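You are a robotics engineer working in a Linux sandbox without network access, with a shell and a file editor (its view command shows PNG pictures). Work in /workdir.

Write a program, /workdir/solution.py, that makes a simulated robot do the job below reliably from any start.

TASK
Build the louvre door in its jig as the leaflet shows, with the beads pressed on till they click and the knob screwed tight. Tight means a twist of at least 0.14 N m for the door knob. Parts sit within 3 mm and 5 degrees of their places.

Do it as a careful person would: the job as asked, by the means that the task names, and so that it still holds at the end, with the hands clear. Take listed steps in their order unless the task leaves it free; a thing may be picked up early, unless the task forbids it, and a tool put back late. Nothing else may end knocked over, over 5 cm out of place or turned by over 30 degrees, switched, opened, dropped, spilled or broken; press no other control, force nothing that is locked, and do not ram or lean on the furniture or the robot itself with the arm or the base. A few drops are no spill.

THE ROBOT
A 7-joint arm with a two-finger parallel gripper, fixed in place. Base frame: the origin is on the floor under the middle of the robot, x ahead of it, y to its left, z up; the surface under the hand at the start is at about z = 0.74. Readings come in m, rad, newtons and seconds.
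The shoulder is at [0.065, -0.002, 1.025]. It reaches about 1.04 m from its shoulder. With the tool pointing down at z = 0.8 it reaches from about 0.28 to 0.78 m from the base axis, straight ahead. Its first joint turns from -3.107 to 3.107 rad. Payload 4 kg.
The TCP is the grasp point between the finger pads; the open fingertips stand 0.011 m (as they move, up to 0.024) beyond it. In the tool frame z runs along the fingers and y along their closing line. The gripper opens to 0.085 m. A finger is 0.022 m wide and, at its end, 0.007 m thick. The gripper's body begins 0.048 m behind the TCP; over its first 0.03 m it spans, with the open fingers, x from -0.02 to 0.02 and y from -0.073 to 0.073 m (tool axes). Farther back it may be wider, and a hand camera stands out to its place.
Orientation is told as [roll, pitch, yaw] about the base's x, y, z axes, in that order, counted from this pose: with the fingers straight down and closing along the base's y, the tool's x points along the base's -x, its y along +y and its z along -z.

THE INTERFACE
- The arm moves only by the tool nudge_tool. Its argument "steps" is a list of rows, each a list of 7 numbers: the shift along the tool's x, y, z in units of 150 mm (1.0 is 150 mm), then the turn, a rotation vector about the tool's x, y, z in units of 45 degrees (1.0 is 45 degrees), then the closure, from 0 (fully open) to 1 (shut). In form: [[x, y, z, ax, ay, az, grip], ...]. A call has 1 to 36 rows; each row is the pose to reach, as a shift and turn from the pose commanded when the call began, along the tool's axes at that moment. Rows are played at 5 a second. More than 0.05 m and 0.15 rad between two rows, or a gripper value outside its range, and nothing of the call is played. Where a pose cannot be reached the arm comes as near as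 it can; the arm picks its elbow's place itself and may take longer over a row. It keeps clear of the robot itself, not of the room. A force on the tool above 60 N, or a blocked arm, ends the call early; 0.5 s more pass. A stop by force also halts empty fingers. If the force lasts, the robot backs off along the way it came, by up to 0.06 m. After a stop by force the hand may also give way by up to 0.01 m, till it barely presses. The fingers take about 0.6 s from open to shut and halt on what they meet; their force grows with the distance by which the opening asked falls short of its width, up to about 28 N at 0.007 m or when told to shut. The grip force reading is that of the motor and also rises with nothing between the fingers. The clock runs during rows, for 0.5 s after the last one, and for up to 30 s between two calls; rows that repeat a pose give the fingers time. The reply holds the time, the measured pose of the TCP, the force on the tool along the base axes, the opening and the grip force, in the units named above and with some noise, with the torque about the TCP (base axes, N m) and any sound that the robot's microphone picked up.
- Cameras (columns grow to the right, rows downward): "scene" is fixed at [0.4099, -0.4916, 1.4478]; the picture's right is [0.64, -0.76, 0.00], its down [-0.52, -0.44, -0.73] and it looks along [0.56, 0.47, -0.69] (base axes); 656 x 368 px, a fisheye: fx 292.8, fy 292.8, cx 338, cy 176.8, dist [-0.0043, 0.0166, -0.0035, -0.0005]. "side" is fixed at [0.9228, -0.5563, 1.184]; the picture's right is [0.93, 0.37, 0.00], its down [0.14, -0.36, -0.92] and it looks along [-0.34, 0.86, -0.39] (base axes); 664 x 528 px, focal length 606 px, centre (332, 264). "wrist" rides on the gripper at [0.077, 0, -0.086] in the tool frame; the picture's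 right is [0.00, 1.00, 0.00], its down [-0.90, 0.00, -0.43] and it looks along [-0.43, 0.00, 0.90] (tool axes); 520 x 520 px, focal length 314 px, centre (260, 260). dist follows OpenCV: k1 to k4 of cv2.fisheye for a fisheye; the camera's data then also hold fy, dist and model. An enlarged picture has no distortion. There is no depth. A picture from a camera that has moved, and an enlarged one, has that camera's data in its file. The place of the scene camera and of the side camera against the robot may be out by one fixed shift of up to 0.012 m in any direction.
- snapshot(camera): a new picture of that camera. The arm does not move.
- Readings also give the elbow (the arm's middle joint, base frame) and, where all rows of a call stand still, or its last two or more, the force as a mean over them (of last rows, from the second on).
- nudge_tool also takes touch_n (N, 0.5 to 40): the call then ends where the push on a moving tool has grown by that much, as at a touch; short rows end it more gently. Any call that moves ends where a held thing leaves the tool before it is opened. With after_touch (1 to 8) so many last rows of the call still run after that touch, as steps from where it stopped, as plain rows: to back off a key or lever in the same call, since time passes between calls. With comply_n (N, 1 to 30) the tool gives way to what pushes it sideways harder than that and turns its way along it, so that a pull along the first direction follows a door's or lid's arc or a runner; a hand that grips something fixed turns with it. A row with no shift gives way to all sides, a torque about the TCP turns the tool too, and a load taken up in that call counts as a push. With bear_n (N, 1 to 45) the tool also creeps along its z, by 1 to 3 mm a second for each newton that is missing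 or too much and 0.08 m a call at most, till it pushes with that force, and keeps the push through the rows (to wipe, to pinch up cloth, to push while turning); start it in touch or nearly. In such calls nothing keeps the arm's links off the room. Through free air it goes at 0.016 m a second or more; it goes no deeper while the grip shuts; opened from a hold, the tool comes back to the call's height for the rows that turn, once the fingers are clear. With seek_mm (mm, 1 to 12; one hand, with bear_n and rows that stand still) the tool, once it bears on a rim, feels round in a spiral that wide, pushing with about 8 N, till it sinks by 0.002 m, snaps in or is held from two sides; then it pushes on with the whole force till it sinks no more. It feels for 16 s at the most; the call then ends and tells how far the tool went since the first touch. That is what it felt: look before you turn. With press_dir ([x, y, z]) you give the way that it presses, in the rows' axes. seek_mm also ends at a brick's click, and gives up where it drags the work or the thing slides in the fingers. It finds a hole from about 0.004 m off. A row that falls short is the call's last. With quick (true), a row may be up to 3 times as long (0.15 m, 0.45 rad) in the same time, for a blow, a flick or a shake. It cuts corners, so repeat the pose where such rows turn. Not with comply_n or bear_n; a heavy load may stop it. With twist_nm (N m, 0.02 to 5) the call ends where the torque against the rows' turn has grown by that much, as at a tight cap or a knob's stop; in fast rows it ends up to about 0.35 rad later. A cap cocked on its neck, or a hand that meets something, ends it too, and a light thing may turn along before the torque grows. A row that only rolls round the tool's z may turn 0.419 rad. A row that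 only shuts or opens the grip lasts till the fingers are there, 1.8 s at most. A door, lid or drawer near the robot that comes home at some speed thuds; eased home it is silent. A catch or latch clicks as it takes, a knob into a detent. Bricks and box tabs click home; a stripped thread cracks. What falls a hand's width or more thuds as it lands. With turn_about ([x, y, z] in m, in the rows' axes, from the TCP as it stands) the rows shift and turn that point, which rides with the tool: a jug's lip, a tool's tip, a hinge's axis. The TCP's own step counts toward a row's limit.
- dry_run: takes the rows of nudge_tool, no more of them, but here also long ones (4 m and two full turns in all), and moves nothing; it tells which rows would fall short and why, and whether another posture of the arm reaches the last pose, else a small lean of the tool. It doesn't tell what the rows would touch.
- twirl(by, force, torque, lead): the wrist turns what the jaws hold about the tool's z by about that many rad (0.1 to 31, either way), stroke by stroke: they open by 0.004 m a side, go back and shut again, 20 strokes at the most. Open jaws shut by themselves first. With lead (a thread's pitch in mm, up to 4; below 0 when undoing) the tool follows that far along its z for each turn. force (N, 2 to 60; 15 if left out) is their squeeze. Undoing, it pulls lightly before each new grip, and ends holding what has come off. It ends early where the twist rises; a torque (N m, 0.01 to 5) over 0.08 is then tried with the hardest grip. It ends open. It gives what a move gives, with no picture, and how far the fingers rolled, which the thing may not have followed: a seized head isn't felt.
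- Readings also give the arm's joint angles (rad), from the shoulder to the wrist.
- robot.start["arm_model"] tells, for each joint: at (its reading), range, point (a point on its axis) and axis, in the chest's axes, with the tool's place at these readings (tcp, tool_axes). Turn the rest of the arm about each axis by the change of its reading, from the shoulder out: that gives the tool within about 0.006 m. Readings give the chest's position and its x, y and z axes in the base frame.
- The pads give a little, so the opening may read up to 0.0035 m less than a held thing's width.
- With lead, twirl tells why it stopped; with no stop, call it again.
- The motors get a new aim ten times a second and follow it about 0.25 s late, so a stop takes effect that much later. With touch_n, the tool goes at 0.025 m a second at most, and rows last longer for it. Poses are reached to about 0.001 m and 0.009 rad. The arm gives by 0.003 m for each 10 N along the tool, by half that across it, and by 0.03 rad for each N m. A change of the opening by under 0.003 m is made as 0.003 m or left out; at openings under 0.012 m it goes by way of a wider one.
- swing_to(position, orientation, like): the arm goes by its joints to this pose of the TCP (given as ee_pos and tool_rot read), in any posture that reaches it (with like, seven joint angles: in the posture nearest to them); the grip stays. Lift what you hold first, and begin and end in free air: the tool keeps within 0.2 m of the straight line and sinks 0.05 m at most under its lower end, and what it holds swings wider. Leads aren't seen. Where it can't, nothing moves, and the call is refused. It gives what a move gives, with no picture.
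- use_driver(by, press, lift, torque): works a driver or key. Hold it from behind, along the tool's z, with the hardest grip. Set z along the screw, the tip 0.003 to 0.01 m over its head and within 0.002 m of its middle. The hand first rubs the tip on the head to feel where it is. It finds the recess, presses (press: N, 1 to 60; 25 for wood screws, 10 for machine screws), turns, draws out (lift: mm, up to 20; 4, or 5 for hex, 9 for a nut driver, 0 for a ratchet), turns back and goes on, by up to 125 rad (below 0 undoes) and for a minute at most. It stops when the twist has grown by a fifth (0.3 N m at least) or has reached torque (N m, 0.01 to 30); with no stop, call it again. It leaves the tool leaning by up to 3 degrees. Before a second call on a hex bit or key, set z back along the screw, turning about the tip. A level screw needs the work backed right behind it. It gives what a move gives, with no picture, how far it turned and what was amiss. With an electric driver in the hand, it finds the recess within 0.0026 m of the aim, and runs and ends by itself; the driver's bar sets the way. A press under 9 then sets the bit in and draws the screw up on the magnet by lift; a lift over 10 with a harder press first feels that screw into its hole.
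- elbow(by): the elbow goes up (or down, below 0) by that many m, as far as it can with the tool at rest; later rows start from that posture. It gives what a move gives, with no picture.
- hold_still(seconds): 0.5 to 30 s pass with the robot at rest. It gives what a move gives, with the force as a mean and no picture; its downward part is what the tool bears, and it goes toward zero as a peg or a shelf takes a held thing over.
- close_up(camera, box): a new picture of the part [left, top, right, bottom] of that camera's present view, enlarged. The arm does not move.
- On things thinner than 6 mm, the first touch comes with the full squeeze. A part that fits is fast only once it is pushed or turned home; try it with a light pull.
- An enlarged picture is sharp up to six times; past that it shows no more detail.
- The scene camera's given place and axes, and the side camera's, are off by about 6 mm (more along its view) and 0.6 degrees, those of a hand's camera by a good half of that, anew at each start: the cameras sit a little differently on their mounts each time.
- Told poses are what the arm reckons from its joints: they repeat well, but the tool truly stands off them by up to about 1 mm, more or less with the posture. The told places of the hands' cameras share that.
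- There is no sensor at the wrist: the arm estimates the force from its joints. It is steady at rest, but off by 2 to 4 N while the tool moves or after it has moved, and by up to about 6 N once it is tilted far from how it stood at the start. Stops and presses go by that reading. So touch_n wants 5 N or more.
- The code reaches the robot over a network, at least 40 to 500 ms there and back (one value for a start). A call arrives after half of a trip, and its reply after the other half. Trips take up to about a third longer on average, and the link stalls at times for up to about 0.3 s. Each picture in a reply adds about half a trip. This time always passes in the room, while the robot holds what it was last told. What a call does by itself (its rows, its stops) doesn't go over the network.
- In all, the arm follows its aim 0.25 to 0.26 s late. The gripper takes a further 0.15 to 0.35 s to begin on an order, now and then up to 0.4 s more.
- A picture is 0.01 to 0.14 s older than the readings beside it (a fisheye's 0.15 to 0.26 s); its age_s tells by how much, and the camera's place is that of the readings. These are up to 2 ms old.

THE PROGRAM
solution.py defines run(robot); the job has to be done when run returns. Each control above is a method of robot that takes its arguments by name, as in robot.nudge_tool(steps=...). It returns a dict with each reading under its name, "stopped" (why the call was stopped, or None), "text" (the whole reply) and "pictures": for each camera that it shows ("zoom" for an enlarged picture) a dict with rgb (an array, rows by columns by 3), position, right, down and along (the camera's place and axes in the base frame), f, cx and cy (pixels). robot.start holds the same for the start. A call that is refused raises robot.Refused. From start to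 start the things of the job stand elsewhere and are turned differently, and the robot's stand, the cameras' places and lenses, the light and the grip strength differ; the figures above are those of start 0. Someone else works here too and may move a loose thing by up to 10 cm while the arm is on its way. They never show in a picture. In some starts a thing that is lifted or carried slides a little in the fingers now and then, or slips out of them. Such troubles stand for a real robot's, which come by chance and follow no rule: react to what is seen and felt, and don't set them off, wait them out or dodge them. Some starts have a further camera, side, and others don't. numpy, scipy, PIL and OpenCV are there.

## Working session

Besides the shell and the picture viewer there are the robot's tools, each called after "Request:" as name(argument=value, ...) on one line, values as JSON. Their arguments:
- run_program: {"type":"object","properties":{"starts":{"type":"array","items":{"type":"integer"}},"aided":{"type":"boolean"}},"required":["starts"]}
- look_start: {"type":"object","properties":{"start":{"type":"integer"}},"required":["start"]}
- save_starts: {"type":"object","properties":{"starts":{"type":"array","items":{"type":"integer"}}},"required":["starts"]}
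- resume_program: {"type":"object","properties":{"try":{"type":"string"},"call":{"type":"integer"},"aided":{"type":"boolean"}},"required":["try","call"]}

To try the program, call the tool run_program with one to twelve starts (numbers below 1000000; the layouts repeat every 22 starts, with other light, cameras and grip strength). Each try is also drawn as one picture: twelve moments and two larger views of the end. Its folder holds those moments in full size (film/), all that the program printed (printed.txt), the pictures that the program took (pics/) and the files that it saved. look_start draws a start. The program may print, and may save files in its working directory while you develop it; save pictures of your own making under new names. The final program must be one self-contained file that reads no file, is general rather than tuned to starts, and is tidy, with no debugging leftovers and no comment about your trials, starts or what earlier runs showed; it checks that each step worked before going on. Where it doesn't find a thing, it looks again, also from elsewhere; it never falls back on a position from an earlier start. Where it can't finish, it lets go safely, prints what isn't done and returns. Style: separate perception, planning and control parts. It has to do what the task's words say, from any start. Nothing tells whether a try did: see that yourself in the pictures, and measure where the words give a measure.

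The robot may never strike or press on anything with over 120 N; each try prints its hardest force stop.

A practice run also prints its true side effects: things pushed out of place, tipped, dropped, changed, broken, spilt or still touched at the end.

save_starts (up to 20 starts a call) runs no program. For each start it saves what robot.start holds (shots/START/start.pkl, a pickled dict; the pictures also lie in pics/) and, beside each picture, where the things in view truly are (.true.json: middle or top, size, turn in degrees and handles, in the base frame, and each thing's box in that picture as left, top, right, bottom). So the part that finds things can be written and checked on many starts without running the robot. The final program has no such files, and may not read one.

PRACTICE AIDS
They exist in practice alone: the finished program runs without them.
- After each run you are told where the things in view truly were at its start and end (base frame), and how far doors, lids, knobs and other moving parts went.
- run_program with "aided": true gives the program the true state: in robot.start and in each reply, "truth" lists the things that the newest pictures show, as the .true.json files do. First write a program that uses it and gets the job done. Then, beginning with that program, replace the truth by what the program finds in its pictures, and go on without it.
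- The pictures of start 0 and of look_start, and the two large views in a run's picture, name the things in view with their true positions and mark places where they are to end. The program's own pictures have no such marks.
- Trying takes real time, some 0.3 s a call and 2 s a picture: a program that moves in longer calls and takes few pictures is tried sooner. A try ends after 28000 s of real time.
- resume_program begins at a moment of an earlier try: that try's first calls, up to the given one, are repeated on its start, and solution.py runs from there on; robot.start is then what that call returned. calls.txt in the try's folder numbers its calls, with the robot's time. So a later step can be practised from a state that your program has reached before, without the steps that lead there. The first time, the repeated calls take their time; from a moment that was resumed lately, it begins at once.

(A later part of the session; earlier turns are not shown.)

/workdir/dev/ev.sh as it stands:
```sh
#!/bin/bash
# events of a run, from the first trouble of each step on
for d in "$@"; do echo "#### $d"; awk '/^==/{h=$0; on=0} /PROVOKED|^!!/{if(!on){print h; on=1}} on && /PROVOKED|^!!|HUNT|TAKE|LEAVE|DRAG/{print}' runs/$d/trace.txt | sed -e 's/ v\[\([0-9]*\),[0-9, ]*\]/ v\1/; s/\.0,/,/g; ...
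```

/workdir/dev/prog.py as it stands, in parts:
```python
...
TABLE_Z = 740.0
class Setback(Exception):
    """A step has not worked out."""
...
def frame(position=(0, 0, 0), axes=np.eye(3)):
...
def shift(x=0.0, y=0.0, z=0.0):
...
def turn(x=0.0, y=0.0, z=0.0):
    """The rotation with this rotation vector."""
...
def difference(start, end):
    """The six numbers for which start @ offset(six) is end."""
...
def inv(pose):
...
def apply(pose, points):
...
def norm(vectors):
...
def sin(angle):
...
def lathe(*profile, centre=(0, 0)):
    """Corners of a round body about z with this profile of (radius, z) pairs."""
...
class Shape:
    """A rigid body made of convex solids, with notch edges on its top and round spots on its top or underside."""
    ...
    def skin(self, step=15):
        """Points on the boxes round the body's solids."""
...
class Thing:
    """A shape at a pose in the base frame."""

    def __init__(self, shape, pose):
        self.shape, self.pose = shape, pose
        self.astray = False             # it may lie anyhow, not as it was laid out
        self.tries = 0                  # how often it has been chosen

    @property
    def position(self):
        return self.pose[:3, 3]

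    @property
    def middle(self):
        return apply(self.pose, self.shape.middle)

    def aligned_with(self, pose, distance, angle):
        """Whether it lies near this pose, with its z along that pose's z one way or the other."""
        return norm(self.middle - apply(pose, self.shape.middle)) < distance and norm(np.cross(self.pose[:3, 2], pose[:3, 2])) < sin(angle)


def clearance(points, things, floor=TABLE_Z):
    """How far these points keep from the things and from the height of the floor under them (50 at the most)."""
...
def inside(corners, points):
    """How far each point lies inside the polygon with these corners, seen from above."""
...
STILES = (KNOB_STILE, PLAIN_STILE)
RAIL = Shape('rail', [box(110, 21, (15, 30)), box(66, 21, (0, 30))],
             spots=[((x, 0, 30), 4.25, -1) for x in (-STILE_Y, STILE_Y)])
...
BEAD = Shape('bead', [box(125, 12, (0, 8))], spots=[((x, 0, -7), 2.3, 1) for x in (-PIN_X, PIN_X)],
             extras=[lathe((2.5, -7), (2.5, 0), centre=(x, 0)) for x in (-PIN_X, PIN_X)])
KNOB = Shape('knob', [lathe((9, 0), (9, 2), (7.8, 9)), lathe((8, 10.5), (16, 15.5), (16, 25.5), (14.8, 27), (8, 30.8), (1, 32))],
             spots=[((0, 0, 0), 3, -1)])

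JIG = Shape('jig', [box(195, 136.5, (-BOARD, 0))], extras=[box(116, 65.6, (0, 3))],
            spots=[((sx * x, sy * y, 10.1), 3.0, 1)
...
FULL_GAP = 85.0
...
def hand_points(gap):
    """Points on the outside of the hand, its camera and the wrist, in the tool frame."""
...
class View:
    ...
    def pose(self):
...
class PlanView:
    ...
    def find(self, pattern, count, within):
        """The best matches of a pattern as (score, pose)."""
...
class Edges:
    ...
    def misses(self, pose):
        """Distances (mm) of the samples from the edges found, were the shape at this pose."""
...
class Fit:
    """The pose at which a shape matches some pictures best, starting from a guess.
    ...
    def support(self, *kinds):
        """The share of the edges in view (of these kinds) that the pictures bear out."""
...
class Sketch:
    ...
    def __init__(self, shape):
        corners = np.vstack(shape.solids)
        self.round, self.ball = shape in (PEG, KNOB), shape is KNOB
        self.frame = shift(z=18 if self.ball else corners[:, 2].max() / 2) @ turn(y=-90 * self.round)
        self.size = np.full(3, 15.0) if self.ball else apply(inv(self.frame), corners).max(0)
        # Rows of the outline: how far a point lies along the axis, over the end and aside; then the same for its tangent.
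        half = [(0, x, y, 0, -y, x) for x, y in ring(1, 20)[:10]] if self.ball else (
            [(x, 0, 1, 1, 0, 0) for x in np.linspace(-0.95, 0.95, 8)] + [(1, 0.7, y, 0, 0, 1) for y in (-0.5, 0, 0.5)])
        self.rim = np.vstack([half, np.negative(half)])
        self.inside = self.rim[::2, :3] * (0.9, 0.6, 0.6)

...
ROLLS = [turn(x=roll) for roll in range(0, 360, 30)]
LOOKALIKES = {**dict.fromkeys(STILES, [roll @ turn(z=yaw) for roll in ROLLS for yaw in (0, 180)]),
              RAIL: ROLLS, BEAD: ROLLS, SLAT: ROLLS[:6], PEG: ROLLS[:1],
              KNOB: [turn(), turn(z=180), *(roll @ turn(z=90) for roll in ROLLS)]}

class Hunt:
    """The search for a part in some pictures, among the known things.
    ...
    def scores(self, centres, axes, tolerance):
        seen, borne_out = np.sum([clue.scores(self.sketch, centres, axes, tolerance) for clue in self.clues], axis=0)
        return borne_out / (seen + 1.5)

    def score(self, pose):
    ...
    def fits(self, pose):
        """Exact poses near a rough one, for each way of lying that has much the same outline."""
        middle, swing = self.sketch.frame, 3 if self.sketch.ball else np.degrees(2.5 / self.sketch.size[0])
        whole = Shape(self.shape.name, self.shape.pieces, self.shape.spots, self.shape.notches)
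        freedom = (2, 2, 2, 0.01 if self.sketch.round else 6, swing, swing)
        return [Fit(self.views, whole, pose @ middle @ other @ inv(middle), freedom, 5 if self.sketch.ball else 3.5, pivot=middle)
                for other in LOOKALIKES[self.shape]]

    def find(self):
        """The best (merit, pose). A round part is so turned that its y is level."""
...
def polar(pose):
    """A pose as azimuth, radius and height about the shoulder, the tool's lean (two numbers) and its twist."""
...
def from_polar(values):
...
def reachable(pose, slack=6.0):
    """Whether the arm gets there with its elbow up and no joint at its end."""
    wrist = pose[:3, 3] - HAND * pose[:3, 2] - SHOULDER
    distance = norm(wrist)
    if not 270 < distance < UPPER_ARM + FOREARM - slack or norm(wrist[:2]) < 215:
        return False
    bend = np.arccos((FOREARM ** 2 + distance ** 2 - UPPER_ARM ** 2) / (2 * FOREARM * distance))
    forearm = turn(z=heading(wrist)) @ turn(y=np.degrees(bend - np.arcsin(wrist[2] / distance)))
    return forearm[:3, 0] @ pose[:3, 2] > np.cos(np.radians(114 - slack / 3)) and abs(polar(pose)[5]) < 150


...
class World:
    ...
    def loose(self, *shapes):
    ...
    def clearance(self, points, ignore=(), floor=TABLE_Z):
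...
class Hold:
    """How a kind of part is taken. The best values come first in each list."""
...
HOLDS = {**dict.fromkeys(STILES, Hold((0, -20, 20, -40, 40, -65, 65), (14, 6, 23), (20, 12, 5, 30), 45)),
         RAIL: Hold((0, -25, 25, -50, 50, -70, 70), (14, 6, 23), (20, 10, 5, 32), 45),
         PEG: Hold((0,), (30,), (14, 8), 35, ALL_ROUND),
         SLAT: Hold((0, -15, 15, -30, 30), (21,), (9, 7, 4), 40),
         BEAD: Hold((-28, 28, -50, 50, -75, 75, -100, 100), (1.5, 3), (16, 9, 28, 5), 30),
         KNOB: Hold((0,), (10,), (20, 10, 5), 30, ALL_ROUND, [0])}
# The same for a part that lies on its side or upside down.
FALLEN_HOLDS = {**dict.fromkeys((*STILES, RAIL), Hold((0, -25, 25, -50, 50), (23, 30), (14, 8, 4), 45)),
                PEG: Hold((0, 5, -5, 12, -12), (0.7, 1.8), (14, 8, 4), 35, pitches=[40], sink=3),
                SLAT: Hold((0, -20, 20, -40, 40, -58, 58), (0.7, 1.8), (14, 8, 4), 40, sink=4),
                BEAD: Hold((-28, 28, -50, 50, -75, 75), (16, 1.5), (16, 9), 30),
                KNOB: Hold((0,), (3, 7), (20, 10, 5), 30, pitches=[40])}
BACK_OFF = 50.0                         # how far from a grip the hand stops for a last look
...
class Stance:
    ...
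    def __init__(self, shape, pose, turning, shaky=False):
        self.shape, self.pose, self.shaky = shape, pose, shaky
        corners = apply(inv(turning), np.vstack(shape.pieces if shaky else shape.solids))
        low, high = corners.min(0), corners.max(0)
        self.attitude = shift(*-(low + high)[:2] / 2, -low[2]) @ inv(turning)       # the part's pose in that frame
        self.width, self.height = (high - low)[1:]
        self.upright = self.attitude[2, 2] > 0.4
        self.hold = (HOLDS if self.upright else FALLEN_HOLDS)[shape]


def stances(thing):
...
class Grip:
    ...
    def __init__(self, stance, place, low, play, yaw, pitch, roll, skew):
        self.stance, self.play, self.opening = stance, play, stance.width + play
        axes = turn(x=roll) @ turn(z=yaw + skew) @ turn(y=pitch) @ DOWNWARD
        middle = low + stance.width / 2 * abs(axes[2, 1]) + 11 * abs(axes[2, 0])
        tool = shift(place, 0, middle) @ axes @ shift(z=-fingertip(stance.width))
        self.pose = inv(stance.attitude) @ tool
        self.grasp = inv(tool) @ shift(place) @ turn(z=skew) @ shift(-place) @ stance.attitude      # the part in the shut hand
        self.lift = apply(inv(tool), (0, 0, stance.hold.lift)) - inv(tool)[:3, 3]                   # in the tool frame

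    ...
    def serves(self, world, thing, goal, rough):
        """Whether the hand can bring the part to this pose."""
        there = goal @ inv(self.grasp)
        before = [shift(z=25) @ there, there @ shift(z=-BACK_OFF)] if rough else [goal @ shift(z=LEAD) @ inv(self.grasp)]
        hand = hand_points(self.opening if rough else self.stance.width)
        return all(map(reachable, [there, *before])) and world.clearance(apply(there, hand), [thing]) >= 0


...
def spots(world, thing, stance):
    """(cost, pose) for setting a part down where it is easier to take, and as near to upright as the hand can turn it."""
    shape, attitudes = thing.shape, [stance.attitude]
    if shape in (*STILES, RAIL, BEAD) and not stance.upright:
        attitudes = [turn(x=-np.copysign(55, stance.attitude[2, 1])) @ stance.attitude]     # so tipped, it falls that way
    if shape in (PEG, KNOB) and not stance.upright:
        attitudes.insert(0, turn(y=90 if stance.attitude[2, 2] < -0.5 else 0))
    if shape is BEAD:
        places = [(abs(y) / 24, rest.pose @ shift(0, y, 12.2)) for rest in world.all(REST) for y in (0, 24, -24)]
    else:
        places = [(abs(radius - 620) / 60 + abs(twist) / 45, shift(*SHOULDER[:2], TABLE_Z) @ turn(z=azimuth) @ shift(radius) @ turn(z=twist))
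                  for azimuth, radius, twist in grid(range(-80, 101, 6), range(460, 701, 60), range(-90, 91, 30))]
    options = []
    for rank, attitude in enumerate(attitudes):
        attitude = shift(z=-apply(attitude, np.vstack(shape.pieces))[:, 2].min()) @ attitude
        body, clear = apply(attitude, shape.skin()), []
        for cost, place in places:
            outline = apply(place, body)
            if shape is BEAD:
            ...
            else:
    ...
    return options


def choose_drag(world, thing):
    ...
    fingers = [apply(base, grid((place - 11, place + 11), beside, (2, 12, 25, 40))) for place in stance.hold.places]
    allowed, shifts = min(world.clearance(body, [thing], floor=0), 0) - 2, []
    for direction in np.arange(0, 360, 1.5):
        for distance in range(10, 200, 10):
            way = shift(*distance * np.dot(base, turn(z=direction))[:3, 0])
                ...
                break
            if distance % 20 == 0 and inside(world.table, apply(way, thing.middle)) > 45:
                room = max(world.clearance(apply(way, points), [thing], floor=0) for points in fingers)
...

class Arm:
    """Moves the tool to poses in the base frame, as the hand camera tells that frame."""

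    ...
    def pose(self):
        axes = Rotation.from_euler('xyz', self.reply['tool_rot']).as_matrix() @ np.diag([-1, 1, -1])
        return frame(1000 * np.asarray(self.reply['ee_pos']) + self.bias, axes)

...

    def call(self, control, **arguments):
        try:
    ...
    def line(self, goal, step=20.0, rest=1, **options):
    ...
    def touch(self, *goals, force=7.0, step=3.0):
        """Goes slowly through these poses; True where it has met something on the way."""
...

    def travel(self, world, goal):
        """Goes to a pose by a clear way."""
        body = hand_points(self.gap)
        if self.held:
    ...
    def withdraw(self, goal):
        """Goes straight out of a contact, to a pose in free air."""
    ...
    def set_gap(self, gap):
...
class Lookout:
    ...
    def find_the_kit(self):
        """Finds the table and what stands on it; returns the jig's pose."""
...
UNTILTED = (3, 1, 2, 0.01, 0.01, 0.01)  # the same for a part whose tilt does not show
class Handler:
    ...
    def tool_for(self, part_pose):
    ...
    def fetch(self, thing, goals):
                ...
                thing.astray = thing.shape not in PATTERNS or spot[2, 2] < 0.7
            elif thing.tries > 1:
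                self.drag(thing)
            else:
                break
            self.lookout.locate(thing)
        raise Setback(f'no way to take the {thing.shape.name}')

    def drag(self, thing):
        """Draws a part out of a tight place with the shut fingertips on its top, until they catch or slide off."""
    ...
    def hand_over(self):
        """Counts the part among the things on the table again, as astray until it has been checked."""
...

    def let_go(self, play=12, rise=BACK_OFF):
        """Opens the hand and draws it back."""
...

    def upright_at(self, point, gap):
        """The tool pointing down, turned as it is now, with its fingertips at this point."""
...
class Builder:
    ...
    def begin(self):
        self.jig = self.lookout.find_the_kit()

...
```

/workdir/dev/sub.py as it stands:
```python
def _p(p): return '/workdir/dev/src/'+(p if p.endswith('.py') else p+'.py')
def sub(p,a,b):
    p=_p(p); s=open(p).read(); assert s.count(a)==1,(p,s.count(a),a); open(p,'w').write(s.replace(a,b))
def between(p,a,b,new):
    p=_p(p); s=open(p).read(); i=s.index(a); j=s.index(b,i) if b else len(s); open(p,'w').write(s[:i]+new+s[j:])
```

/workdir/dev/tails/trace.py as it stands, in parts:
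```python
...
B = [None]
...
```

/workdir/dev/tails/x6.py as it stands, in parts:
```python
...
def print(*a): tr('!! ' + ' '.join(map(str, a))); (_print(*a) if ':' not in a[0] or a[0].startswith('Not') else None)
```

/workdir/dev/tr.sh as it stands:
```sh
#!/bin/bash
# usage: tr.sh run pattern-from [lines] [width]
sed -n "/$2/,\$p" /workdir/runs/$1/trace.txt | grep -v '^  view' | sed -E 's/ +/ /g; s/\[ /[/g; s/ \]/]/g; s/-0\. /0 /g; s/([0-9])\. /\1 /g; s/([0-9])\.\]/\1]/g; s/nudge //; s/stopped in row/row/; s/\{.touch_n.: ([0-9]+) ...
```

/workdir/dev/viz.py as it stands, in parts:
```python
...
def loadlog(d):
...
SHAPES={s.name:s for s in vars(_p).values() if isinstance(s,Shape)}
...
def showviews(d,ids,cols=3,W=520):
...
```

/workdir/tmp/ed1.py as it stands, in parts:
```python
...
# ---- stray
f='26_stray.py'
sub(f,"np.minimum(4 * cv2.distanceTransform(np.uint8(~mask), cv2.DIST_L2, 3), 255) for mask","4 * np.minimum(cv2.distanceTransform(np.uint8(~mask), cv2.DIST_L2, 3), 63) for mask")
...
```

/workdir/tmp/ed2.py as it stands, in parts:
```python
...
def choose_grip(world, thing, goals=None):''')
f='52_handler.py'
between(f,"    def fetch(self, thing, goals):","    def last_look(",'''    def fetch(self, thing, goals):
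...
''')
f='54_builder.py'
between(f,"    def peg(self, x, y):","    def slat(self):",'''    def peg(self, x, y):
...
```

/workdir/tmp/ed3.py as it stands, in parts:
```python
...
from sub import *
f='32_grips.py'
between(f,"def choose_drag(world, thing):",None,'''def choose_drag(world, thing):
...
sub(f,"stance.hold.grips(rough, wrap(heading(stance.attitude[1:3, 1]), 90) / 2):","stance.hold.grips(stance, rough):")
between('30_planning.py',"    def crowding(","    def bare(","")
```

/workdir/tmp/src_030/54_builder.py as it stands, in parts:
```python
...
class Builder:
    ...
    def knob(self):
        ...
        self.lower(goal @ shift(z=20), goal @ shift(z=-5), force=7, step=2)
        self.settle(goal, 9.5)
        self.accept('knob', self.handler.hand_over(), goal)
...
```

View /workdir/tmp/a.png

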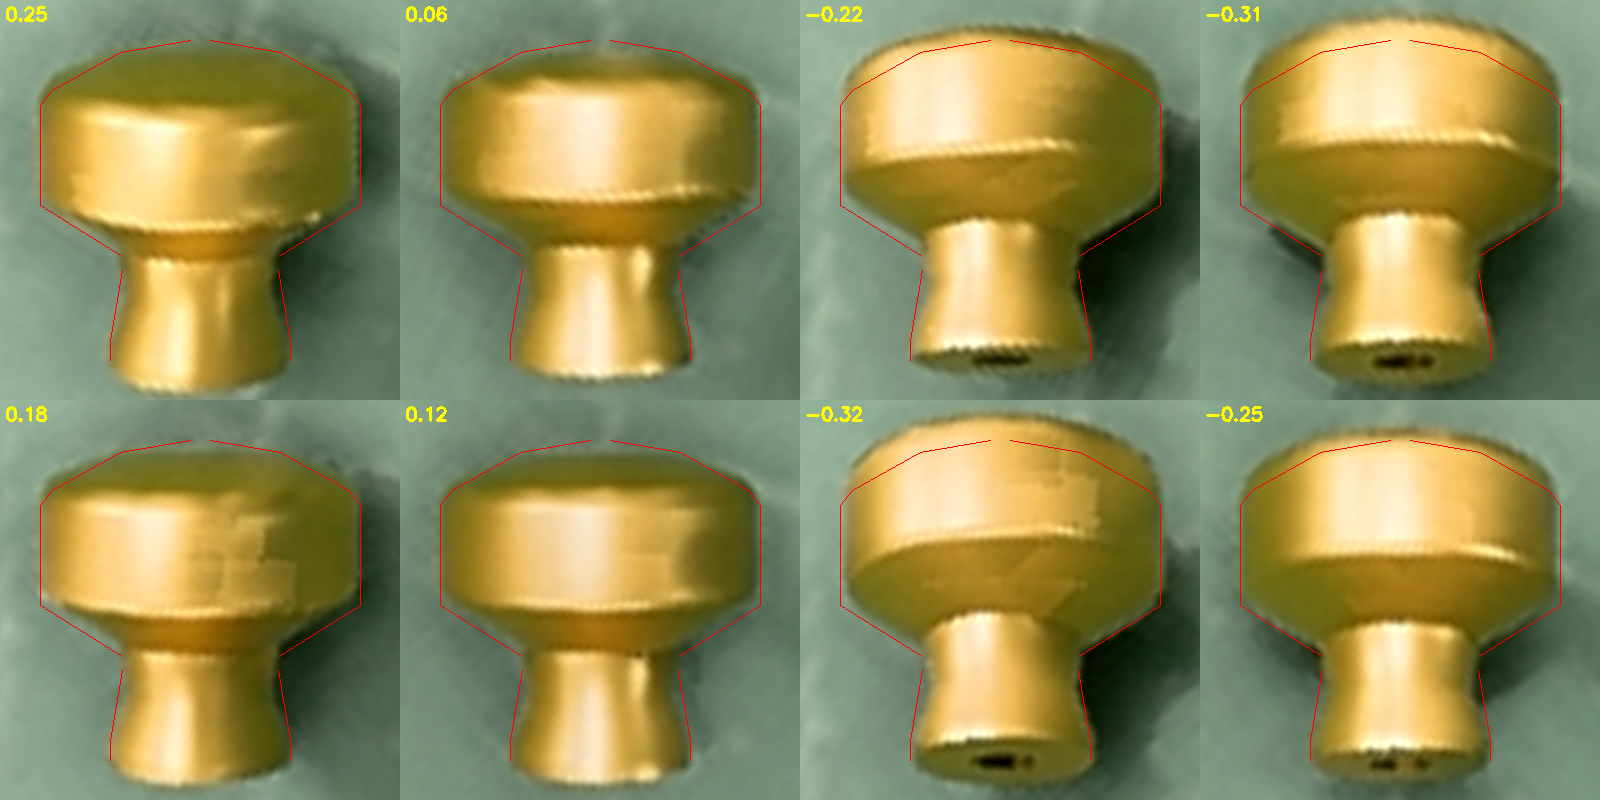

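```bash
cd /workdir && cat > tmp/kp.py <<'E'
import sys; sys.path.insert(0,'dev')
from viz import *
V,X=loadlog('030_start119')
vs=[V[j] for k in (17,19) for j in X['hunts'][k]['views']]; P=X['hunts'][17]['pose']
def mk(p):
    n,zn,zc,z1,z2,zt,z8=p
    return Shape('knob',[lathe((9,0),(9,.8),(n,zn)),lathe((n,zn),(n,zc)),lathe((n,zc),(16,z1),(16,z2),(14.8,zt),(8,z8),(1,32))],spots=[((0,0,0),3,-1)])
def ev(s):
    f=Fit(vs,s,P,(2,2,2,4,4,.01),2,pivot=shift(z=16))
    m=np.concatenate([np.minimum(abs(e.misses(f.pose)),1)*e.weights*(e.strength>.2) for e in f.edges]).sum()/f.weights.sum()
    return m,f.support(),f
print(ev(KNOB)[:2])
p=np.array([7.1,7.5,12,18,28,29.2,31.4]); best=ev(mk(p)); print(best[:2])
for it in range(2):
  for i in range(7):
    for d in (.5,-.5):
        while True:
            q=p.copy(); q[i]+=d*(.5 if i==0 else 1)
            if q[6]>31.9 or q[4]>q[5]-.3: break
            r=ev(mk(q))
            if r[0]<best[0]-.001: p,best=q,r
            else: break
  print(p,best[:2],best[2].pose[:3,3],best[2].pose[2,:3])
E
time python3 tmp/kp.py
```

```text
(np.float64(0.5078325638441753), 0.626186936667921)
(np.float64(0.4024763917127795), 0.8159278055701785)
[ 7.6  7.5 12.  18.  28.  28.7 30.4] (np.float64(0.31363313785761665), 0.8970748475589992) [219.87 616.97 754.54] [ 1.   -0.    0.04]
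[ 7.6  7.5 12.  18.  27.5 28.2 30.4] (np.float64(0.3020815567936174), 0.9036221745879015) [219.9  617.06 755.24] [ 1.   -0.    0.02]
real	0m18.631s
user	0m18.317s
sys	0m0.105s
```

```bash
cd /workdir && python3 - <<'E'
import sys; sys.path.insert(0,'dev')
from sub import *
between('10_kit',"KNOB = Shape(","JIG = Shape(","""KNOB = Shape('knob', [lathe((9, 0), (9, 0.8), (7.5, 7.5)), lathe((7.5, 7.5), (7.5, 12)),
                      lathe((7.5, 12), (16, 18), (16, 27.5), (14.8, 28.3), (8, 30.6), (1, 32))], spots=[((0, 0, 0), 3, -1)])

""")
sub('26_stray',"KNOB: [turn(), turn(z=180), *(roll @ turn(z=90) for roll in ROLLS)]}",
"KNOB: [turn(), turn(z=180), *(roll @ turn(z=tilt) for roll in ROLLS for tilt in (45, 90, 135))]}")
sub('26_stray',"self.frame = shift(z=18 if self.ball","self.frame = shift(z=20 if self.ball")
E
python3 dev/build.py; cat > tmp/kh.py <<'E'
import sys; sys.path.insert(0,'dev')
from viz import *
import glob
for run in sorted(glob.glob('runs/030*')):
    run=run[5:]
    try: V,X=loadlog(run)
    except Exception: continue
    J=X['J']
    hs=[(k,h) for k,h in enumerate(X['hunts']) if h['name']=='knob']
    for k,h in hs[:1]+hs[5:6]+hs[-1:][:len(hs)>2]:
        vs=[V[j] for j in h['views']]; known=[Thing(SHAPES[n],p) for n,p in h['known']]
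        c=apply(h['pose'],KNOB.middle); t=time.time()
        H=Hunt(vs,KNOB,known,h['seats'],lambda p: norm((p-c)[..., :2])<56); m,p=H.find()
        print(run,k,f"old {h['merit']:.2f}",h['pose'][2,:3],f'new {m:.2f} sc {H.score(p):.2f}',p[2,:3],apply(inv(J)@p,KNOB.middle),f'{time.time()-t:.0f}s',flush=True)
    for i,(n,vs,name,guess,pose,scr) in enumerate(X['fits']):
        if name=='knob' and len(vs)==2 and abs(apply(inv(J),pose[:3,3])[2]-65)<12:
            vv=[V[j] for j in vs]
            f=Fit(vv,KNOB,guess,UNTILTED,3); print('   hover',run,difference(guess,pose)[:3],difference(guess,f.pose)[:3],f.support())
E
python3 tmp/kh.py
```

```text
built 2069 lines
   hover 030_start112 [-0.08 -0.27  0.27] [ 0.28  0.07 -1.21] 0.9569478974117291
   hover 030_start112 [1.81 1.59 7.77] [0.28 0.06 3.77] 0.9569507936757701
   hover 030_start112 [-2.06 -2.18  3.07] [0.27 0.05 8.76] 0.9565848349571857
030_start115 6 old 1.02 [0.14 0.   0.99] new 1.02 sc 0.29 [ 0.1  -0.    0.99] [-144.77  177.3     2.36] 50s
030_start115 8 old 1.02 [0.05 0.   1.  ] new 1.08 sc 0.25 [0.04 0.   1.  ] [-144.54  177.68    2.67] 46s
   hover 030_start115 [-2.42  1.67  2.46] [-0.46 -0.02 -1.84] 0.8609027516910966
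   hover 030_start115 [-2.4   1.66  7.43] [-0.42 -0.04  3.11] 0.8690774777776138
   hover 030_start115 [-2.39  1.63 12.39] [-0.2  -0.16  7.87] 0.8974589003690084
030_start117 5 old 0.98 [ 0.11 -0.    0.99] new 0.95 sc 0.32 [0.68 0.   0.74] [-44.05 205.69   4.22] 47s
030_start117 9 old 0.97 [0.06 0.   1.  ] new 0.97 sc 0.31 [0.73 0.   0.69] [-44.   203.43   4.85] 50s
   hover 030_start118 [ 0.19 -0.29 -0.45] [ 0.35 -0.1  -2.18] 0.9540012997817259
   hover 030_start118 [ 0.16 -0.32  4.47] [ 0.33 -0.12  2.77] 0.9540006631258626
   hover 030_start118 [-1.82 -2.16  2.39] [ 0.32 -0.14  7.72] 0.9539985496069393
030_start119 10 old 0.88 [ 0.06 -0.    1.  ] new 1.09 sc 0.23 [0.51 0.   0.86] [-65.19  46.81  34.5 ] 51s
030_start119 15 old 1.03 [ 0.07 -0.    1.  ] new 1.14 sc 0.31 [ 0.51 -0.    0.86] [-65.32  46.63  34.75] 38s
030_start119 21 old 0.73 [1.   0.   0.06] new 0.99 sc 0.14 [ 1.   -0.    0.01] [-444.79   12.24    3.47] 50s
030_start122 4 old 1.08 [ 0.08 -0.    1.  ] new 1.06 sc 0.32 [0.09 0.   1.  ] [-61.8  158.43   3.79] 49s
   hover 030_start122 [ 0.02 -0.43  0.42] [ 0.35 -0.09 -1.12] 0.9511563809842705
   hover 030_start122 [ 0.01 -0.44  5.4 ] [ 0.34 -0.09  3.86] 0.9511569913188004
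   hover 030_start122 [-2.09 -2.59  2.65] [ 0.33 -0.1   8.85] 0.9511572880649206
   hover 030_start123 [-0.19  0.08  0.53] [-0.19  0.29 -1.24] 0.9401151955482716
   hover 030_start123 [-0.19  0.07  5.51] [-0.19  0.28  3.74] 0.9401188766675006
   hover 030_start123 [-0.14 -0.56  7.48] [-0.19  0.26  8.72] 0.9401222976075827
```

```bash
cd /workdir && dev/ev.sh 030_start121 | cut -c1-150 | head -40; grep -n 'HUNT1[5-9]' runs/030_start113/trace.txt | head -2; python3 - <<'E'
import sys; sys.path.insert(0,'dev')
from viz import *
showviews('030_start113',[174,177,182,185,186,199],3,500)
E
```

```text
#### 030_start121
== 1 second stile
!! second stile: the plain stile is no longer where it was
 TAKE plain stile at=[-276.6 -5.2 2.9] up=[-0. 0. 1.] yaw=83 (0, 14, 20, 0, 0, 0, 0) w=44.0
== 2 left rail
!! left rail: the rail SLIP
 HUNT0 rail v32 m=1.27 sc=0.37 at=[-284.1 -18. 3.1] up=[0. -0.01 -1. ] yaw=104
 TAKE rail at=[-284.1 -18. 3.1] up=[0. -0.01 -1. ] yaw=104 (0, 23, 14, 0, 0, 0, 0) w=42.0
 LEAVE at=[-289.3 132.9 13.6] up=[0. -0.82 -0.57] yaw=103
 HUNT1 rail v41 m=1.27 sc=0.37 at=[-301.2 130.7 3.2] up=[-0. 0.01 -1. ] yaw=-77
 TAKE rail at=[-301.2 130.7 3.2] up=[-0. 0.01 -1. ] yaw=-77 (0, 23, 14, 180, 0, 0, 0) w=42.0
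 LEAVE at=[-299.6 68.9 13.7] up=[0. -0.82 -0.57] yaw=-77
 HUNT2 rail v50 m=1.29 sc=0.37 at=[-284.7 72.8 3.4] up=[-0. 0.01 -1. ] yaw=-77
 TAKE rail at=[-284.7 72.8 3.4] up=[-0. 0.01 -1. ] yaw=-77 (0, 23, 14, 180, 0, 0, 0) w=42.0
 LEAVE at=[-299.6 68.9 13.7] up=[0. -0.82 -0.57] yaw=-77
 HUNT3 rail v59 m=1.32 sc=0.39 at=[-285. 72.2 3.6] up=[0. -0.01 -1. ] yaw=103
 TAKE rail at=[-285. 72.2 3.6] up=[0. -0.01 -1. ] yaw=103 (0, 23, 14, 0, 0, 0, 0) w=42.0
 LEAVE at=[-289.3 132.9 13.6] up=[0. -0.82 -0.57] yaw=103
 HUNT4 rail v68 m=1.29 sc=0.39 at=[-302.2 130.1 3.5] up=[0. -0.01 -1. ] yaw=103
 TAKE rail at=[-302.2 130.1 3.5] up=[0. -0.01 -1. ] yaw=103 (0, 23, 14, 0, 0, 0, 0) w=42.0
 LEAVE at=[-289.3 132.9 13.6] up=[0. -0.82 -0.57] yaw=103
 HUNT5 rail v77 m=1.30 sc=0.37 at=[-303. 130. 3.1] up=[0. -0.01 -1. ] yaw=103
!! left rail: no way to take the rail
 HUNT6 rail v85 m=1.22 sc=0.34 at=[-303.1 129.9 3.4] up=[-0. -0.02 -1. ] yaw=-77
 HUNT7 rail v89 m=0.60 sc=0.01 at=[-142.1 -7.1 2.6] up=[0. 0.55 -0.84] yaw=90
 HUNT8 rail v93 m=1.22 sc=0.34 at=[-303.3 130. 2.8] up=[0. -0.01 -1. ] yaw=-77
 HUNT9 rail v97 m=1.20 sc=0.33 at=[-303.3 129.8 3. ] up=[0. -0.01 -1. ] yaw=-77
 TAKE rail at=[-303.1 129.9 3.4] up=[-0. -0.02 -1. ] yaw=-77 (0, 23, 14, 180, 0, 0, 0) w=42.0
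 LEAVE at=[-299.6 68.9 13.7] up=[0. -0.82 -0.57] yaw=-77
 HUNT10 rail v106 m=1.21 sc=0.33 at=[-287.5 72.1 3.4] up=[0. 0.01 -1. ] yaw=103
 HUNT11 rail v110 m=1.23 sc=0.35 at=[-287.6 72.2 3.2] up=[-0. -0.02 -1. ] yaw=-77
 HUNT12 rail v114 m=1.24 sc=0.32 at=[-287.6 72.1 3.3] up=[0. 0. -1.] yaw=103
 TAKE rail at=[-287.6 72.1 3.3] up=[0. 0. -1.] yaw=103 (0, 23, 14, 0, 0, 0, 0) w=42.0
 LEAVE at=[-289.3 132.9 13.6] up=[0. -0.82 -0.57] yaw=103
 HUNT13 rail v123 m=1.21 sc=0.34 at=[-316.6 127.3 3.4] up=[-0. -0.02 -1. ] yaw=-77
 HUNT14 rail v127 m=1.16 sc=0.30 at=[-316.6 127.5 3. ] up=[0. 0.01 -1. ] yaw=-77
 HUNT15 rail v131 m=1.19 sc=0.33 at=[-316.5 127.4 3.1] up=[0. -0.02 -1. ] yaw=-77
 TAKE rail at=[-316.6 127.3 3.4] up=[-0. -0.02 -1. ] yaw=-77 (0, 23, 14, 180, 0, 0, 0) w=42.0
 LEAVE at=[-299.6 68.9 13.7] up=[0. -0.82 -0.57] yaw=-77
 HUNT16 rail v140 m=1.21 sc=0.35 at=[-288. 71.2 3.6] up=[0. 0.01 -1. ] yaw=103
831:  HUNT15 slat v[177, 178, 179, 180] m=1.46 sc=0.54 at=[422.5 -83.9  14.4] up=[-0.    1.    0.01] yaw=-90
861:  HUNT16 slat v[185, 186, 187, 188] m=1.33 sc=0.42 at=[ 428.  -113.5   14.3] up=[-0.    1.   -0.03] yaw=90
```

View /workdir/tmp/a.png

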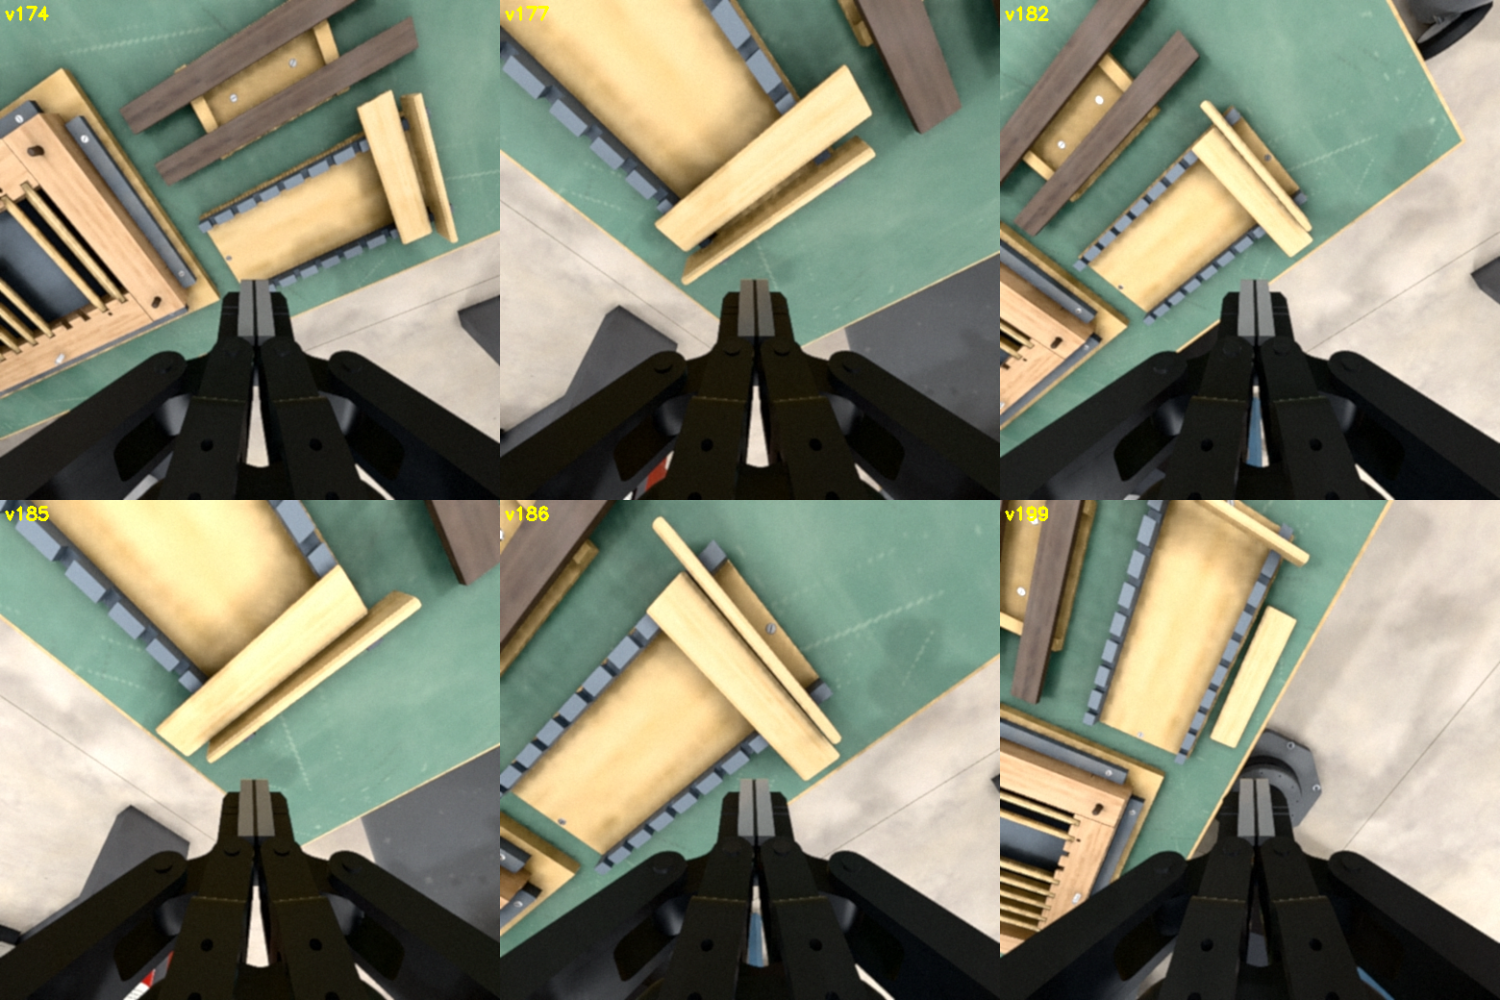

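```bash
cd /workdir && for r in 027_start12 027_start17 027_start20 027_start7 030_start112 030_start118 030_start122 030_start123; do dev/tr.sh $r '== 19 knob' 200 200 | grep -E 'T7|bear' | tail -2 | sed 's/.*part=/part=/' | tr '\n' ' '; echo; done; python3 - <<'E'
import sys; sys.path.insert(0,'dev')
from sub import *
# knob hunt
sub('26_stray',"KNOB: [turn(), turn(z=180), *(roll @ turn(z=tilt) for roll in ROLLS for tilt in (45, 90, 135))]}",
"""KNOB: [turn(), turn(z=180), *(roll @ turn(z=90) for roll in ROLLS)]}
PROPPED = [roll @ turn(z=tilt) for roll in ROLLS for tilt in (45, 135)]     # a knob that leans on something""")
sub('26_stray',"return borne_out / (seen + 1.5)","return (2 if self.sketch.ball else 1) * borne_out / (seen + 1.5)")
sub('26_stray',"""        return [Fit(self.views, whole, pose @ middle @ other @ inv(middle), freedom, 5 if self.sketch.ball else 3.5, pivot=middle)
                for other in LOOKALIKES[self.shape]]""","""        propped = self.sketch.ball and clearance(apply(pose, [middle[:3, 3]]), self.known, floor=0) < 19
        return [Fit(self.views, whole, pose @ middle @ other @ inv(middle), freedom, 5 if self.sketch.ball else 3.5, pivot=middle)
                for other in LOOKALIKES[self.shape] + (PROPPED if propped else [])]""")
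# tipping over
sub('32_grips',"Hold((0, -25, 25, -50, 50), (23, 30), (14, 8, 4), 45)","Hold((0, -25, 25, -50, 50), (16, 23, 30), (14, 8, 4), 45)")
sub('32_grips',"BEAD: Hold((-28, 28, -50, 50, -75, 75), (16, 1.5), (16, 9), 30)","BEAD: Hold((-28, 28, -50, 50, -80, 80, -100, 100), (16, 1.5), (16, 9), 30)")
sub('32_grips',"""        self.hold = (HOLDS if self.upright else FALLEN_HOLDS)[shape]
""","""        self.hold = (HOLDS if self.upright else FALLEN_HOLDS)[shape]
        self.tipping = shape in (*STILES, RAIL, BEAD) and not self.upright          # it has to be rolled over an edge
""")
sub('32_grips',"""        self.stance, self.play, self.opening = stance, play, stance.width + play
""","""        self.stance, self.opening = stance, stance.width + play
        self.play = 4 if stance.tipping else play       # for letting go
""")
sub('32_grips',"hand = hand_points(self.opening if rough else self.stance.width)","hand = hand_points(self.stance.width + rough * self.play)")
sub('32_grips',"""    if shape in (*STILES, RAIL, BEAD) and not stance.upright:
        attitudes = [turn(x=-np.copysign(55, stance.attitude[2, 1])) @ stance.attitude]     # so tipped, it falls that way
""","""    if stance.tipping:
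        attitudes = [turn(x=-np.copysign(48, stance.attitude[2, 1])) @ stance.attitude]
""")
sub('32_grips',"""    allowed, shifts = min(world.clearance(body, [thing], floor=0), 0) - 2, []
""","""    allowed, shifts = min(world.clearance(body, [thing], floor=0), 0) - 2, []
    inset = np.clip(inside(world.table, thing.middle) - 10, 15, 45)
""")
sub('32_grips',"inside(world.table, apply(way, thing.middle)) > 45:","inside(world.table, apply(way, thing.middle)) > inset:")
between('52_handler',"    def let_go(","    def upright_at",'''    def let_go(self, play=12, rise=BACK_OFF, push=None):
        """Opens the hand and draws it back, after a level push if one is given."""
        arm, thing = self.arm, self.hand_over()
        arm.set_gap(arm.gap + play)
        if push is not None:
            arm.line(shift(*push) @ arm.aim, 4, rest=0)
        arm.withdraw(arm.aim @ shift(z=-rise))
        return thing

    def leave(self, spot):
        """Sets the part down; where it comes to stand on an edge, the upper finger pushes it over."""
        arm, astray, stance = self.arm, self.taken.astray, self.grip.stance
        arm.travel(self.world, self.tool_for(shift(z=25) @ spot))
        arm.touch(self.tool_for(shift(z=-35) @ spot), force=6)
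        push = 26 * (spot @ inv(stance.attitude))[:2, 2] if stance.tipping else None
        self.let_go(self.grip.play, push=push).astray = astray

''')
sub('52_handler',"""            elif thing.tries > 1:
                self.drag(thing)
            else:
                break
""","""            elif thing.tries > 1 and not self.hemmed_in(thing):
                self.drag(thing)
            else:
                thing.tries += 3 * thing.astray
                break
""")
sub('52_handler',"""    def drag(self, thing):""",'''    def hemmed_in(self, thing):
        """Whether another part of its kind, not yet tried, lies so close that it had better be taken first."""
        fresh = [other for other in self.world.loose(thing.shape) if not other.tries]
        return clearance(apply(thing.pose, thing.shape.skin()), fresh, floor=0) < 18

    def drag(self, thing):''')
# posture
sub('30_planning',"""    return forearm[:3, 0] @ pose[:3, 2] > np.cos(np.radians(114 - slack / 3)) and abs(polar(pose)[5]) < 150""",
"""    ahead, _, upward = pose[:3, 2] @ forearm[:3, :3]
    return ahead > np.cos(np.radians(114 - slack / 3)) and upward < -sin(slack) and abs(polar(pose)[5]) < 150""")
sub('30_planning','"""Whether the arm gets there with its elbow up and no joint at its end."""','"""Whether the arm gets there with its elbow up, its wrist bent down and no joint at its end."""')
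sub('40_control',"""    def call(self, control""",'''    @property
    def cramped(self):
        """Whether the joints have wound themselves far from their usual posture."""
        return (abs(np.array(self.reply['joint angles'])[::2]) > (2.6, 2.2, 1.9, 2.9)).any()

    def call(self, control''')
sub('40_control',"""    def travel(self, world, goal):
        \"\"\"Goes to a pose by a clear way.\"\"\"
""",'''    def unwind(self):
        """Brings the arm into its usual posture, high over the table."""
        azimuth = np.clip(polar(self.aim)[0], -70, 70)
        goal = from_polar([azimuth, 480, 1100, 0, 0, 0])
        if self.aim[2, 3] < TABLE_Z + 220:
            self.call('elbow', by=0.3)
            self.line(shift(z=70) @ self.aim)
            self.line(frame(goal[:3, 3], self.aim[:3, :3]))
        if self.aim[2, 3] < TABLE_Z + 120:
            raise Setback('the arm is stuck')
        angles = Rotation.from_matrix(goal[:3, :3] @ TOOL_AXES).as_euler('xyz')
        self.call('swing_to', position=((goal[:3, 3] - self.bias) / 1000).tolist(), orientation=angles.tolist(),
                  like=[float(np.radians(azimuth)), 0.3, 0, 1.3, 0, 1.5, 0])
        self.aim = self.pose

    def travel(self, world, goal):
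        """Goes to a pose by a clear way."""
        if self.cramped:
            self.unwind()
''')
sub('40_control',".as_matrix() @ np.diag([-1, 1, -1])",".as_matrix() @ TOOL_AXES")
sub('40_control',"class Arm:","TOOL_AXES = np.diag([-1.0, 1.0, -1.0])   # where the orientation reads zero\n\n\nclass Arm:")
sub('54_builder',"        self.jig = self.lookout.find_the_kit()","        self.arm.unwind()\n        self.jig = self.lookout.find_the_kit()")
E
cat > dev/tails/x7.py <<'E'
# practice only: resumes later than the checkpoint, with one part marked as astray at a place in the jig's frame
_restore7 = restore
def restore(c):
    _restore7(c); b = B[0]; a = b.arm
    a.aim, a.closure = a.pose, 1 - min(a.gap / FULL_GAP, 1)
    name, was, now = STRAY
    t = min([t for t in b.world.things if t.shape.name == name and t not in b.world.fitted.values()], key=lambda t: norm(t.position - apply(b.jig, was)))
    t.pose, t.astray, t.tries = b.jig @ shift(*now), True, 1
E
python3 dev/build.py; grep -n -B3 -A12 'rail has slipped' runs/030_start121/trace.txt | cut -c1-170 | head -30; grep -m2 'TAKE rail' runs/030_start121/trace.txt; grep -A8 'PROVOKED slat at \[292' runs/030_start113/trace.txt | cut -c1-120; grep -B12 'PROVOKED slat at \[292' runs/030_start113/trace.txt | grep TAKE
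```

```text
part=[-0.5 -101.2 36.6] 

part=[-0.3 -101.4 36.7] 
part=[-0.6 -101.1 36.6] 
part=[0.2 -101.6 36.6] 
part=[0.4 -101.8 36.7] 
part=[-0.3 -100.8 36.6] 
built 2110 lines
120-  #82 nudge n=4  F=[-2.3  1.4 -0.8] gap=42.0   | err=[ 0.8 -0.8  0.2 -0.2  0.1  0. ]
121-  #83 nudge n=7  F=[ 1.3  0.3 -2.5] gap=42.0   | err=[ 0.5 -0.1  0.4 -0.1  0.1  0. ] part=[-451.4  -81.8   32.4]
122-  #84 nudge n=12  F=[-1.3  1.4 -3. ] gap=18.0 stopped in row 11: the held thing left the tool; the commanded pose is now the measured one 
123:!! left rail: the rail has slipped out of the fingers
124-  #85 nudge n=4  F=[-1.2  1.6 -2.3] gap=28.0   | err=[ 0.1  0.1 -0.   0.1 -0.1  0. ]
125-  #86 nudge n=6  F=[-1.4 -0.3 -2.4] gap=28.0   | err=[-0.2  0.4 -0.2  0.  -0.1  0. ]
126-  #87 nudge n=4  F=[-1.4 -0.3 -2.4] gap=0.0   | err=[-0.2  0.2 -0.2  0.  -0.1  0. ]
127-  #88 nudge n=21  F=[ 0.5  0.6 -2. ] gap=0.0   | err=[-0.2 -0.2 -0.2  0.1 -0.1 -0. ]
128-  view 28 q=[ 0.2  1.  -1.6  1.5  1.2  1.7  0.9]
129-  #90 nudge n=18  F=[-2.1  0.2 -0.9] gap=0.0   | err=[ 0.2  0.4  0.4  0.2  0.2 -0.1]
130-  view 29 q=[ 0.1  0.9 -1.4  1.4  0.9  1.5 -0.4]
131-  #92 nudge n=9  F=[-1.8  0.2 -1.8] gap=0.0   | err=[-0.1 -0.5  0.  -0.1 -0.2 -0.1]
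132-  view 30 q=[-0.7  0.9 -1.8  2.3  1.2  0.8 -0.6]
133-  #94 nudge n=19  F=[ 0.2  0.6 -0.3] gap=0.0   | err=[-0.4  0.1 -0.  -0.  -0.  -0.1]
134-  view 31 q=[ 0.1  0.8 -1.1  1.3  0.5  1.4 -1.6]
135-  likely v[28, 29, 30, 31] 0.43@[-289.  -19.  -15.] 0.35@[-294.   23.    1.] 0.35@[-286.  -23.   -3.] 0.30@[-299.   45.    2.]
  TAKE rail at=[-451.2  -82.1    2.9] up=[-0. -0.  1.] yaw=73 (0.0, 14.0, 20.0, 0.0, 0.0, 0.0, 0.0) w=42.0
  TAKE rail at=[-284.1  -18.     3.1] up=[ 0.   -0.01 -1.  ] yaw=104 (0.0, 23.0, 14.0, 0.0, 0.0, 0.0, 0.0) w=42.0
  PROVOKED slat at [292. -29.  46.]
!! slat 8: the slat has slipped out of the fingers
  #642 nudge n=4  F=[ 0.5 -0.4 -0.5] gap=20.8   | err=[ 1.4 -0.5  0.6  0.2 -0.   0. ]
  #643 nudge n=5  F=[-0.2  0.6 -0.2] gap=20.8   | err=[0.8 0.5 0.4 0.2 0.1 0. ]
  #644 nudge n=4  F=[-0.2  0.6 -0.2] gap=0.0   | err=[0.9 0.4 0.6 0.2 0.1 0. ]
  #645 nudge n=14  F=[-0.  -0.8  0. ] gap=0.0   | err=[0.2 1.1 0.5 0.2 0.4 0.1]
  #646 nudge n=3  F=[ 0.4 -0.7  0. ] gap=0.0   | err=[ 0.   0.1 -0.2  0.2 -0.1 -0.4]
  view 173 q=[-0.7  0.7  0.1  1.1  0.1  1.3  1.8]
  #648 nudge n=18  F=[ 1.1 -0.3 -0.9] gap=0.0   | err=[-0.5 -0.3 -0.5 -0.1 -0.1 -0.4]
  TAKE slat at=[422.  -95.8  18.1] up=[0. 0. 1.] yaw=90 (0.0, 21.0, 7.0, 0.0, 0.0, 0.0, 0.0) w=6.0
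```

```bash
cd /workdir && sed -i 's/self.settle(goal, 9.5)/self.settle(goal, 8.5)/' dev/src/54_builder.py && python3 dev/build.py && cat tmp/g4.py && sed -i 's/    for i,(n,vs,name,guess,pose,scr) in enumerate(X\[.fits.\]):/    for i,(n,vs,name,guess,pose,scr) in []:/' tmp/kh.py && (python3 tmp/kh.py > tmp/kh.txt &  python3 tmp/g4.py 030_start121.0 030_start113.15 030_start113.17 030_start114.1 030_start120.6; wait; cat tmp/kh.txt)
```

```text
built 2110 lines
import sys,re; sys.path.insert(0,'/workdir/dev')
from viz import *
import prog
from multiprocessing import Pool
_gi=Grip.__init__
def gi(s,a,*args): _gi(s,a,*args); s.args=tuple(map(float,args))
Grip.__init__=gi
def setup(key,move=None):
    run,k=key.split('.'); run=run if '_' in run else '029_start'+run
    L,X=pickle.load(open(f'/workdir/runs/{run}/log.pkl','rb')); del L
    h=X['hunts'][int(k)]; w=World(); w.table=X['table']; J=X['J']
    w.clutter=cKDTree(pickle.load(open(f'/workdir/runs/{run}/ckpt.pkl','rb'))[0]['clutter'])
    for n,p in h['known']:
        t=w.add(SHAPES[n],p); l=apply(inv(J),t.middle)
        if abs(l[0])<170 and abs(l[1])<110 and n not in('jig','fences'): w.fitted[len(w.fitted)]=t
    t=w.add(SHAPES[h['name']],h['pose']); t.astray=True
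    return w,t,J
def goals_for(w,t,J):
    if t.shape is SLAT:
        n=sum(o.shape is SLAT for o in w.fitted.values()); free={k:J@s for k,s in enumerate(SLOTS) if k>=n}
        def goals(stance):
            slot, ways = (min(free), ((19.5, 0), (8, 0))) if stance.upright else (max(free), ((12, 0), (8, 0), (7, 8)))
            return [goal for rank, (depth, flatter) in enumerate(ways) for goal in both_ways(free[slot] @ turn(x=flatter) @ shift(z=-depth), 3 * rank)]
        return goals
    if t.shape is PEG: return all_round(J@shift(147,88,3))
    if t.shape is KNOB: return all_round(J@shift(0,-101,36))
def plan(w,t,J):
    t0=time.time(); g,goal=choose_grip(w,t,goals_for(w,t,J)); how='direct'
    if not g: g,goal=choose_grip(w,t); how='rough'
    s=f"at={apply(inv(J),t.middle).round()} up={t.pose[2,:3].round(2)} "
    if g: return s+f"{how} {g.args} w={g.stance.width:.0f} -> {apply(inv(J)@goal,t.shape.middle).round()} up={goal[2,:3].round(2)} t={time.time()-t0:.0f}",None
    t1=time.time()
    try: a,b=choose_drag(w,t); return s+f"t={t1-t0:.0f} drag {difference(J,a).round()} -> {difference(J,b)[:3].round()} t={time.time()-t1:.0f}",b@inv(a)
    except Setback as e: return s+f"t={t1-t0:.0f} {e}",None
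def one(key):
    w,t,J=setup(key); out=[]
    for _ in range(3):
        s,way=plan(w,t,J); out.append(f'{key} {t.shape.name} {s}')
        if way is None: break
        t.pose=shift(*0.7*way[:3,3])@t.pose
    return '\n'.join(out)
if __name__=='__main__':
    with Pool(2) as p:
        for s in p.imap(one,sys.argv[1:]): print(s,flush=True)
030_start115 6 old 1.02 [0.14 0.   0.99] new 1.31 sc 0.58 [ 0.1  -0.    0.99] [-144.77  177.3     2.36] 12s
030_start115 8 old 1.02 [0.05 0.   1.  ] new 1.33 sc 0.51 [0.04 0.   1.  ] [-144.54  177.68    2.67] 14s
030_start117 5 old 0.98 [ 0.11 -0.    0.99] new 1.23 sc 0.57 [0.06 0.   1.  ] [-48.35 204.62   1.64] 19s
030_start117 9 old 0.97 [0.06 0.   1.  ] new 1.20 sc 0.55 [0.11 0.   0.99] [-48.15 203.98   1.47] 21s
030_start119 10 old 0.88 [ 0.06 -0.    1.  ] new 1.32 sc 0.46 [0.51 0.   0.86] [-65.19  46.81  34.5 ] 25s
030_start119 15 old 1.03 [ 0.07 -0.    1.  ] new 1.44 sc 0.61 [ 0.51 -0.    0.86] [-65.32  46.63  34.75] 24s
030_start119 21 old 0.73 [1.   0.   0.06] new 1.13 sc 0.28 [ 1.   -0.    0.01] [-444.79   12.24    3.47] 20s
030_start122 4 old 1.08 [ 0.08 -0.    1.  ] new 1.40 sc 0.86 [ 0.14 -0.   -0.99] [-62.24 158.22  16.33] 16smultiprocessing.pool.RemoteTraceback: 
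"""
Traceback (most recent call last):
  File "/workdir/tmp/g4.py", line 36, in one
    w,t,J=setup(key); out=[]
          ~~~~~^^^^^
  File "/workdir/tmp/g4.py", line 12, in setup
    w.clutter=cKDTree(pickle.load(open(f'/workdir/runs/{run}/ckpt.pkl','rb'))[0]['clutter'])
              ~~~~~~~^^^^^^^^^^^^^^^^^^^^^^^^^^^^^^^^^^^^^^^^^^^^^^^^^^^^^^^^^^^^^^^^^^^^^^^
  File "scipy/spatial/_ckdtree.pyx", line 553, in scipy.spatial._ckdtree.cKDTree.__init__
TypeError: float() argument must be a string or a real number, not 'scipy.spatial._ckdtree.cKDTree'
"""

The above exception was the direct cause of the following exception:

Traceback (most recent call last):
  File "/workdir/tmp/g4.py", line 44, in <module>
    for s in p.imap(one,sys.argv[1:]): print(s,flush=True)
             ~~~~~~^^^^^^^^^^^^^^^^^^
TypeError: float() argument must be a string or a real number, not 'scipy.spatial._ckdtree.cKDTree'
```

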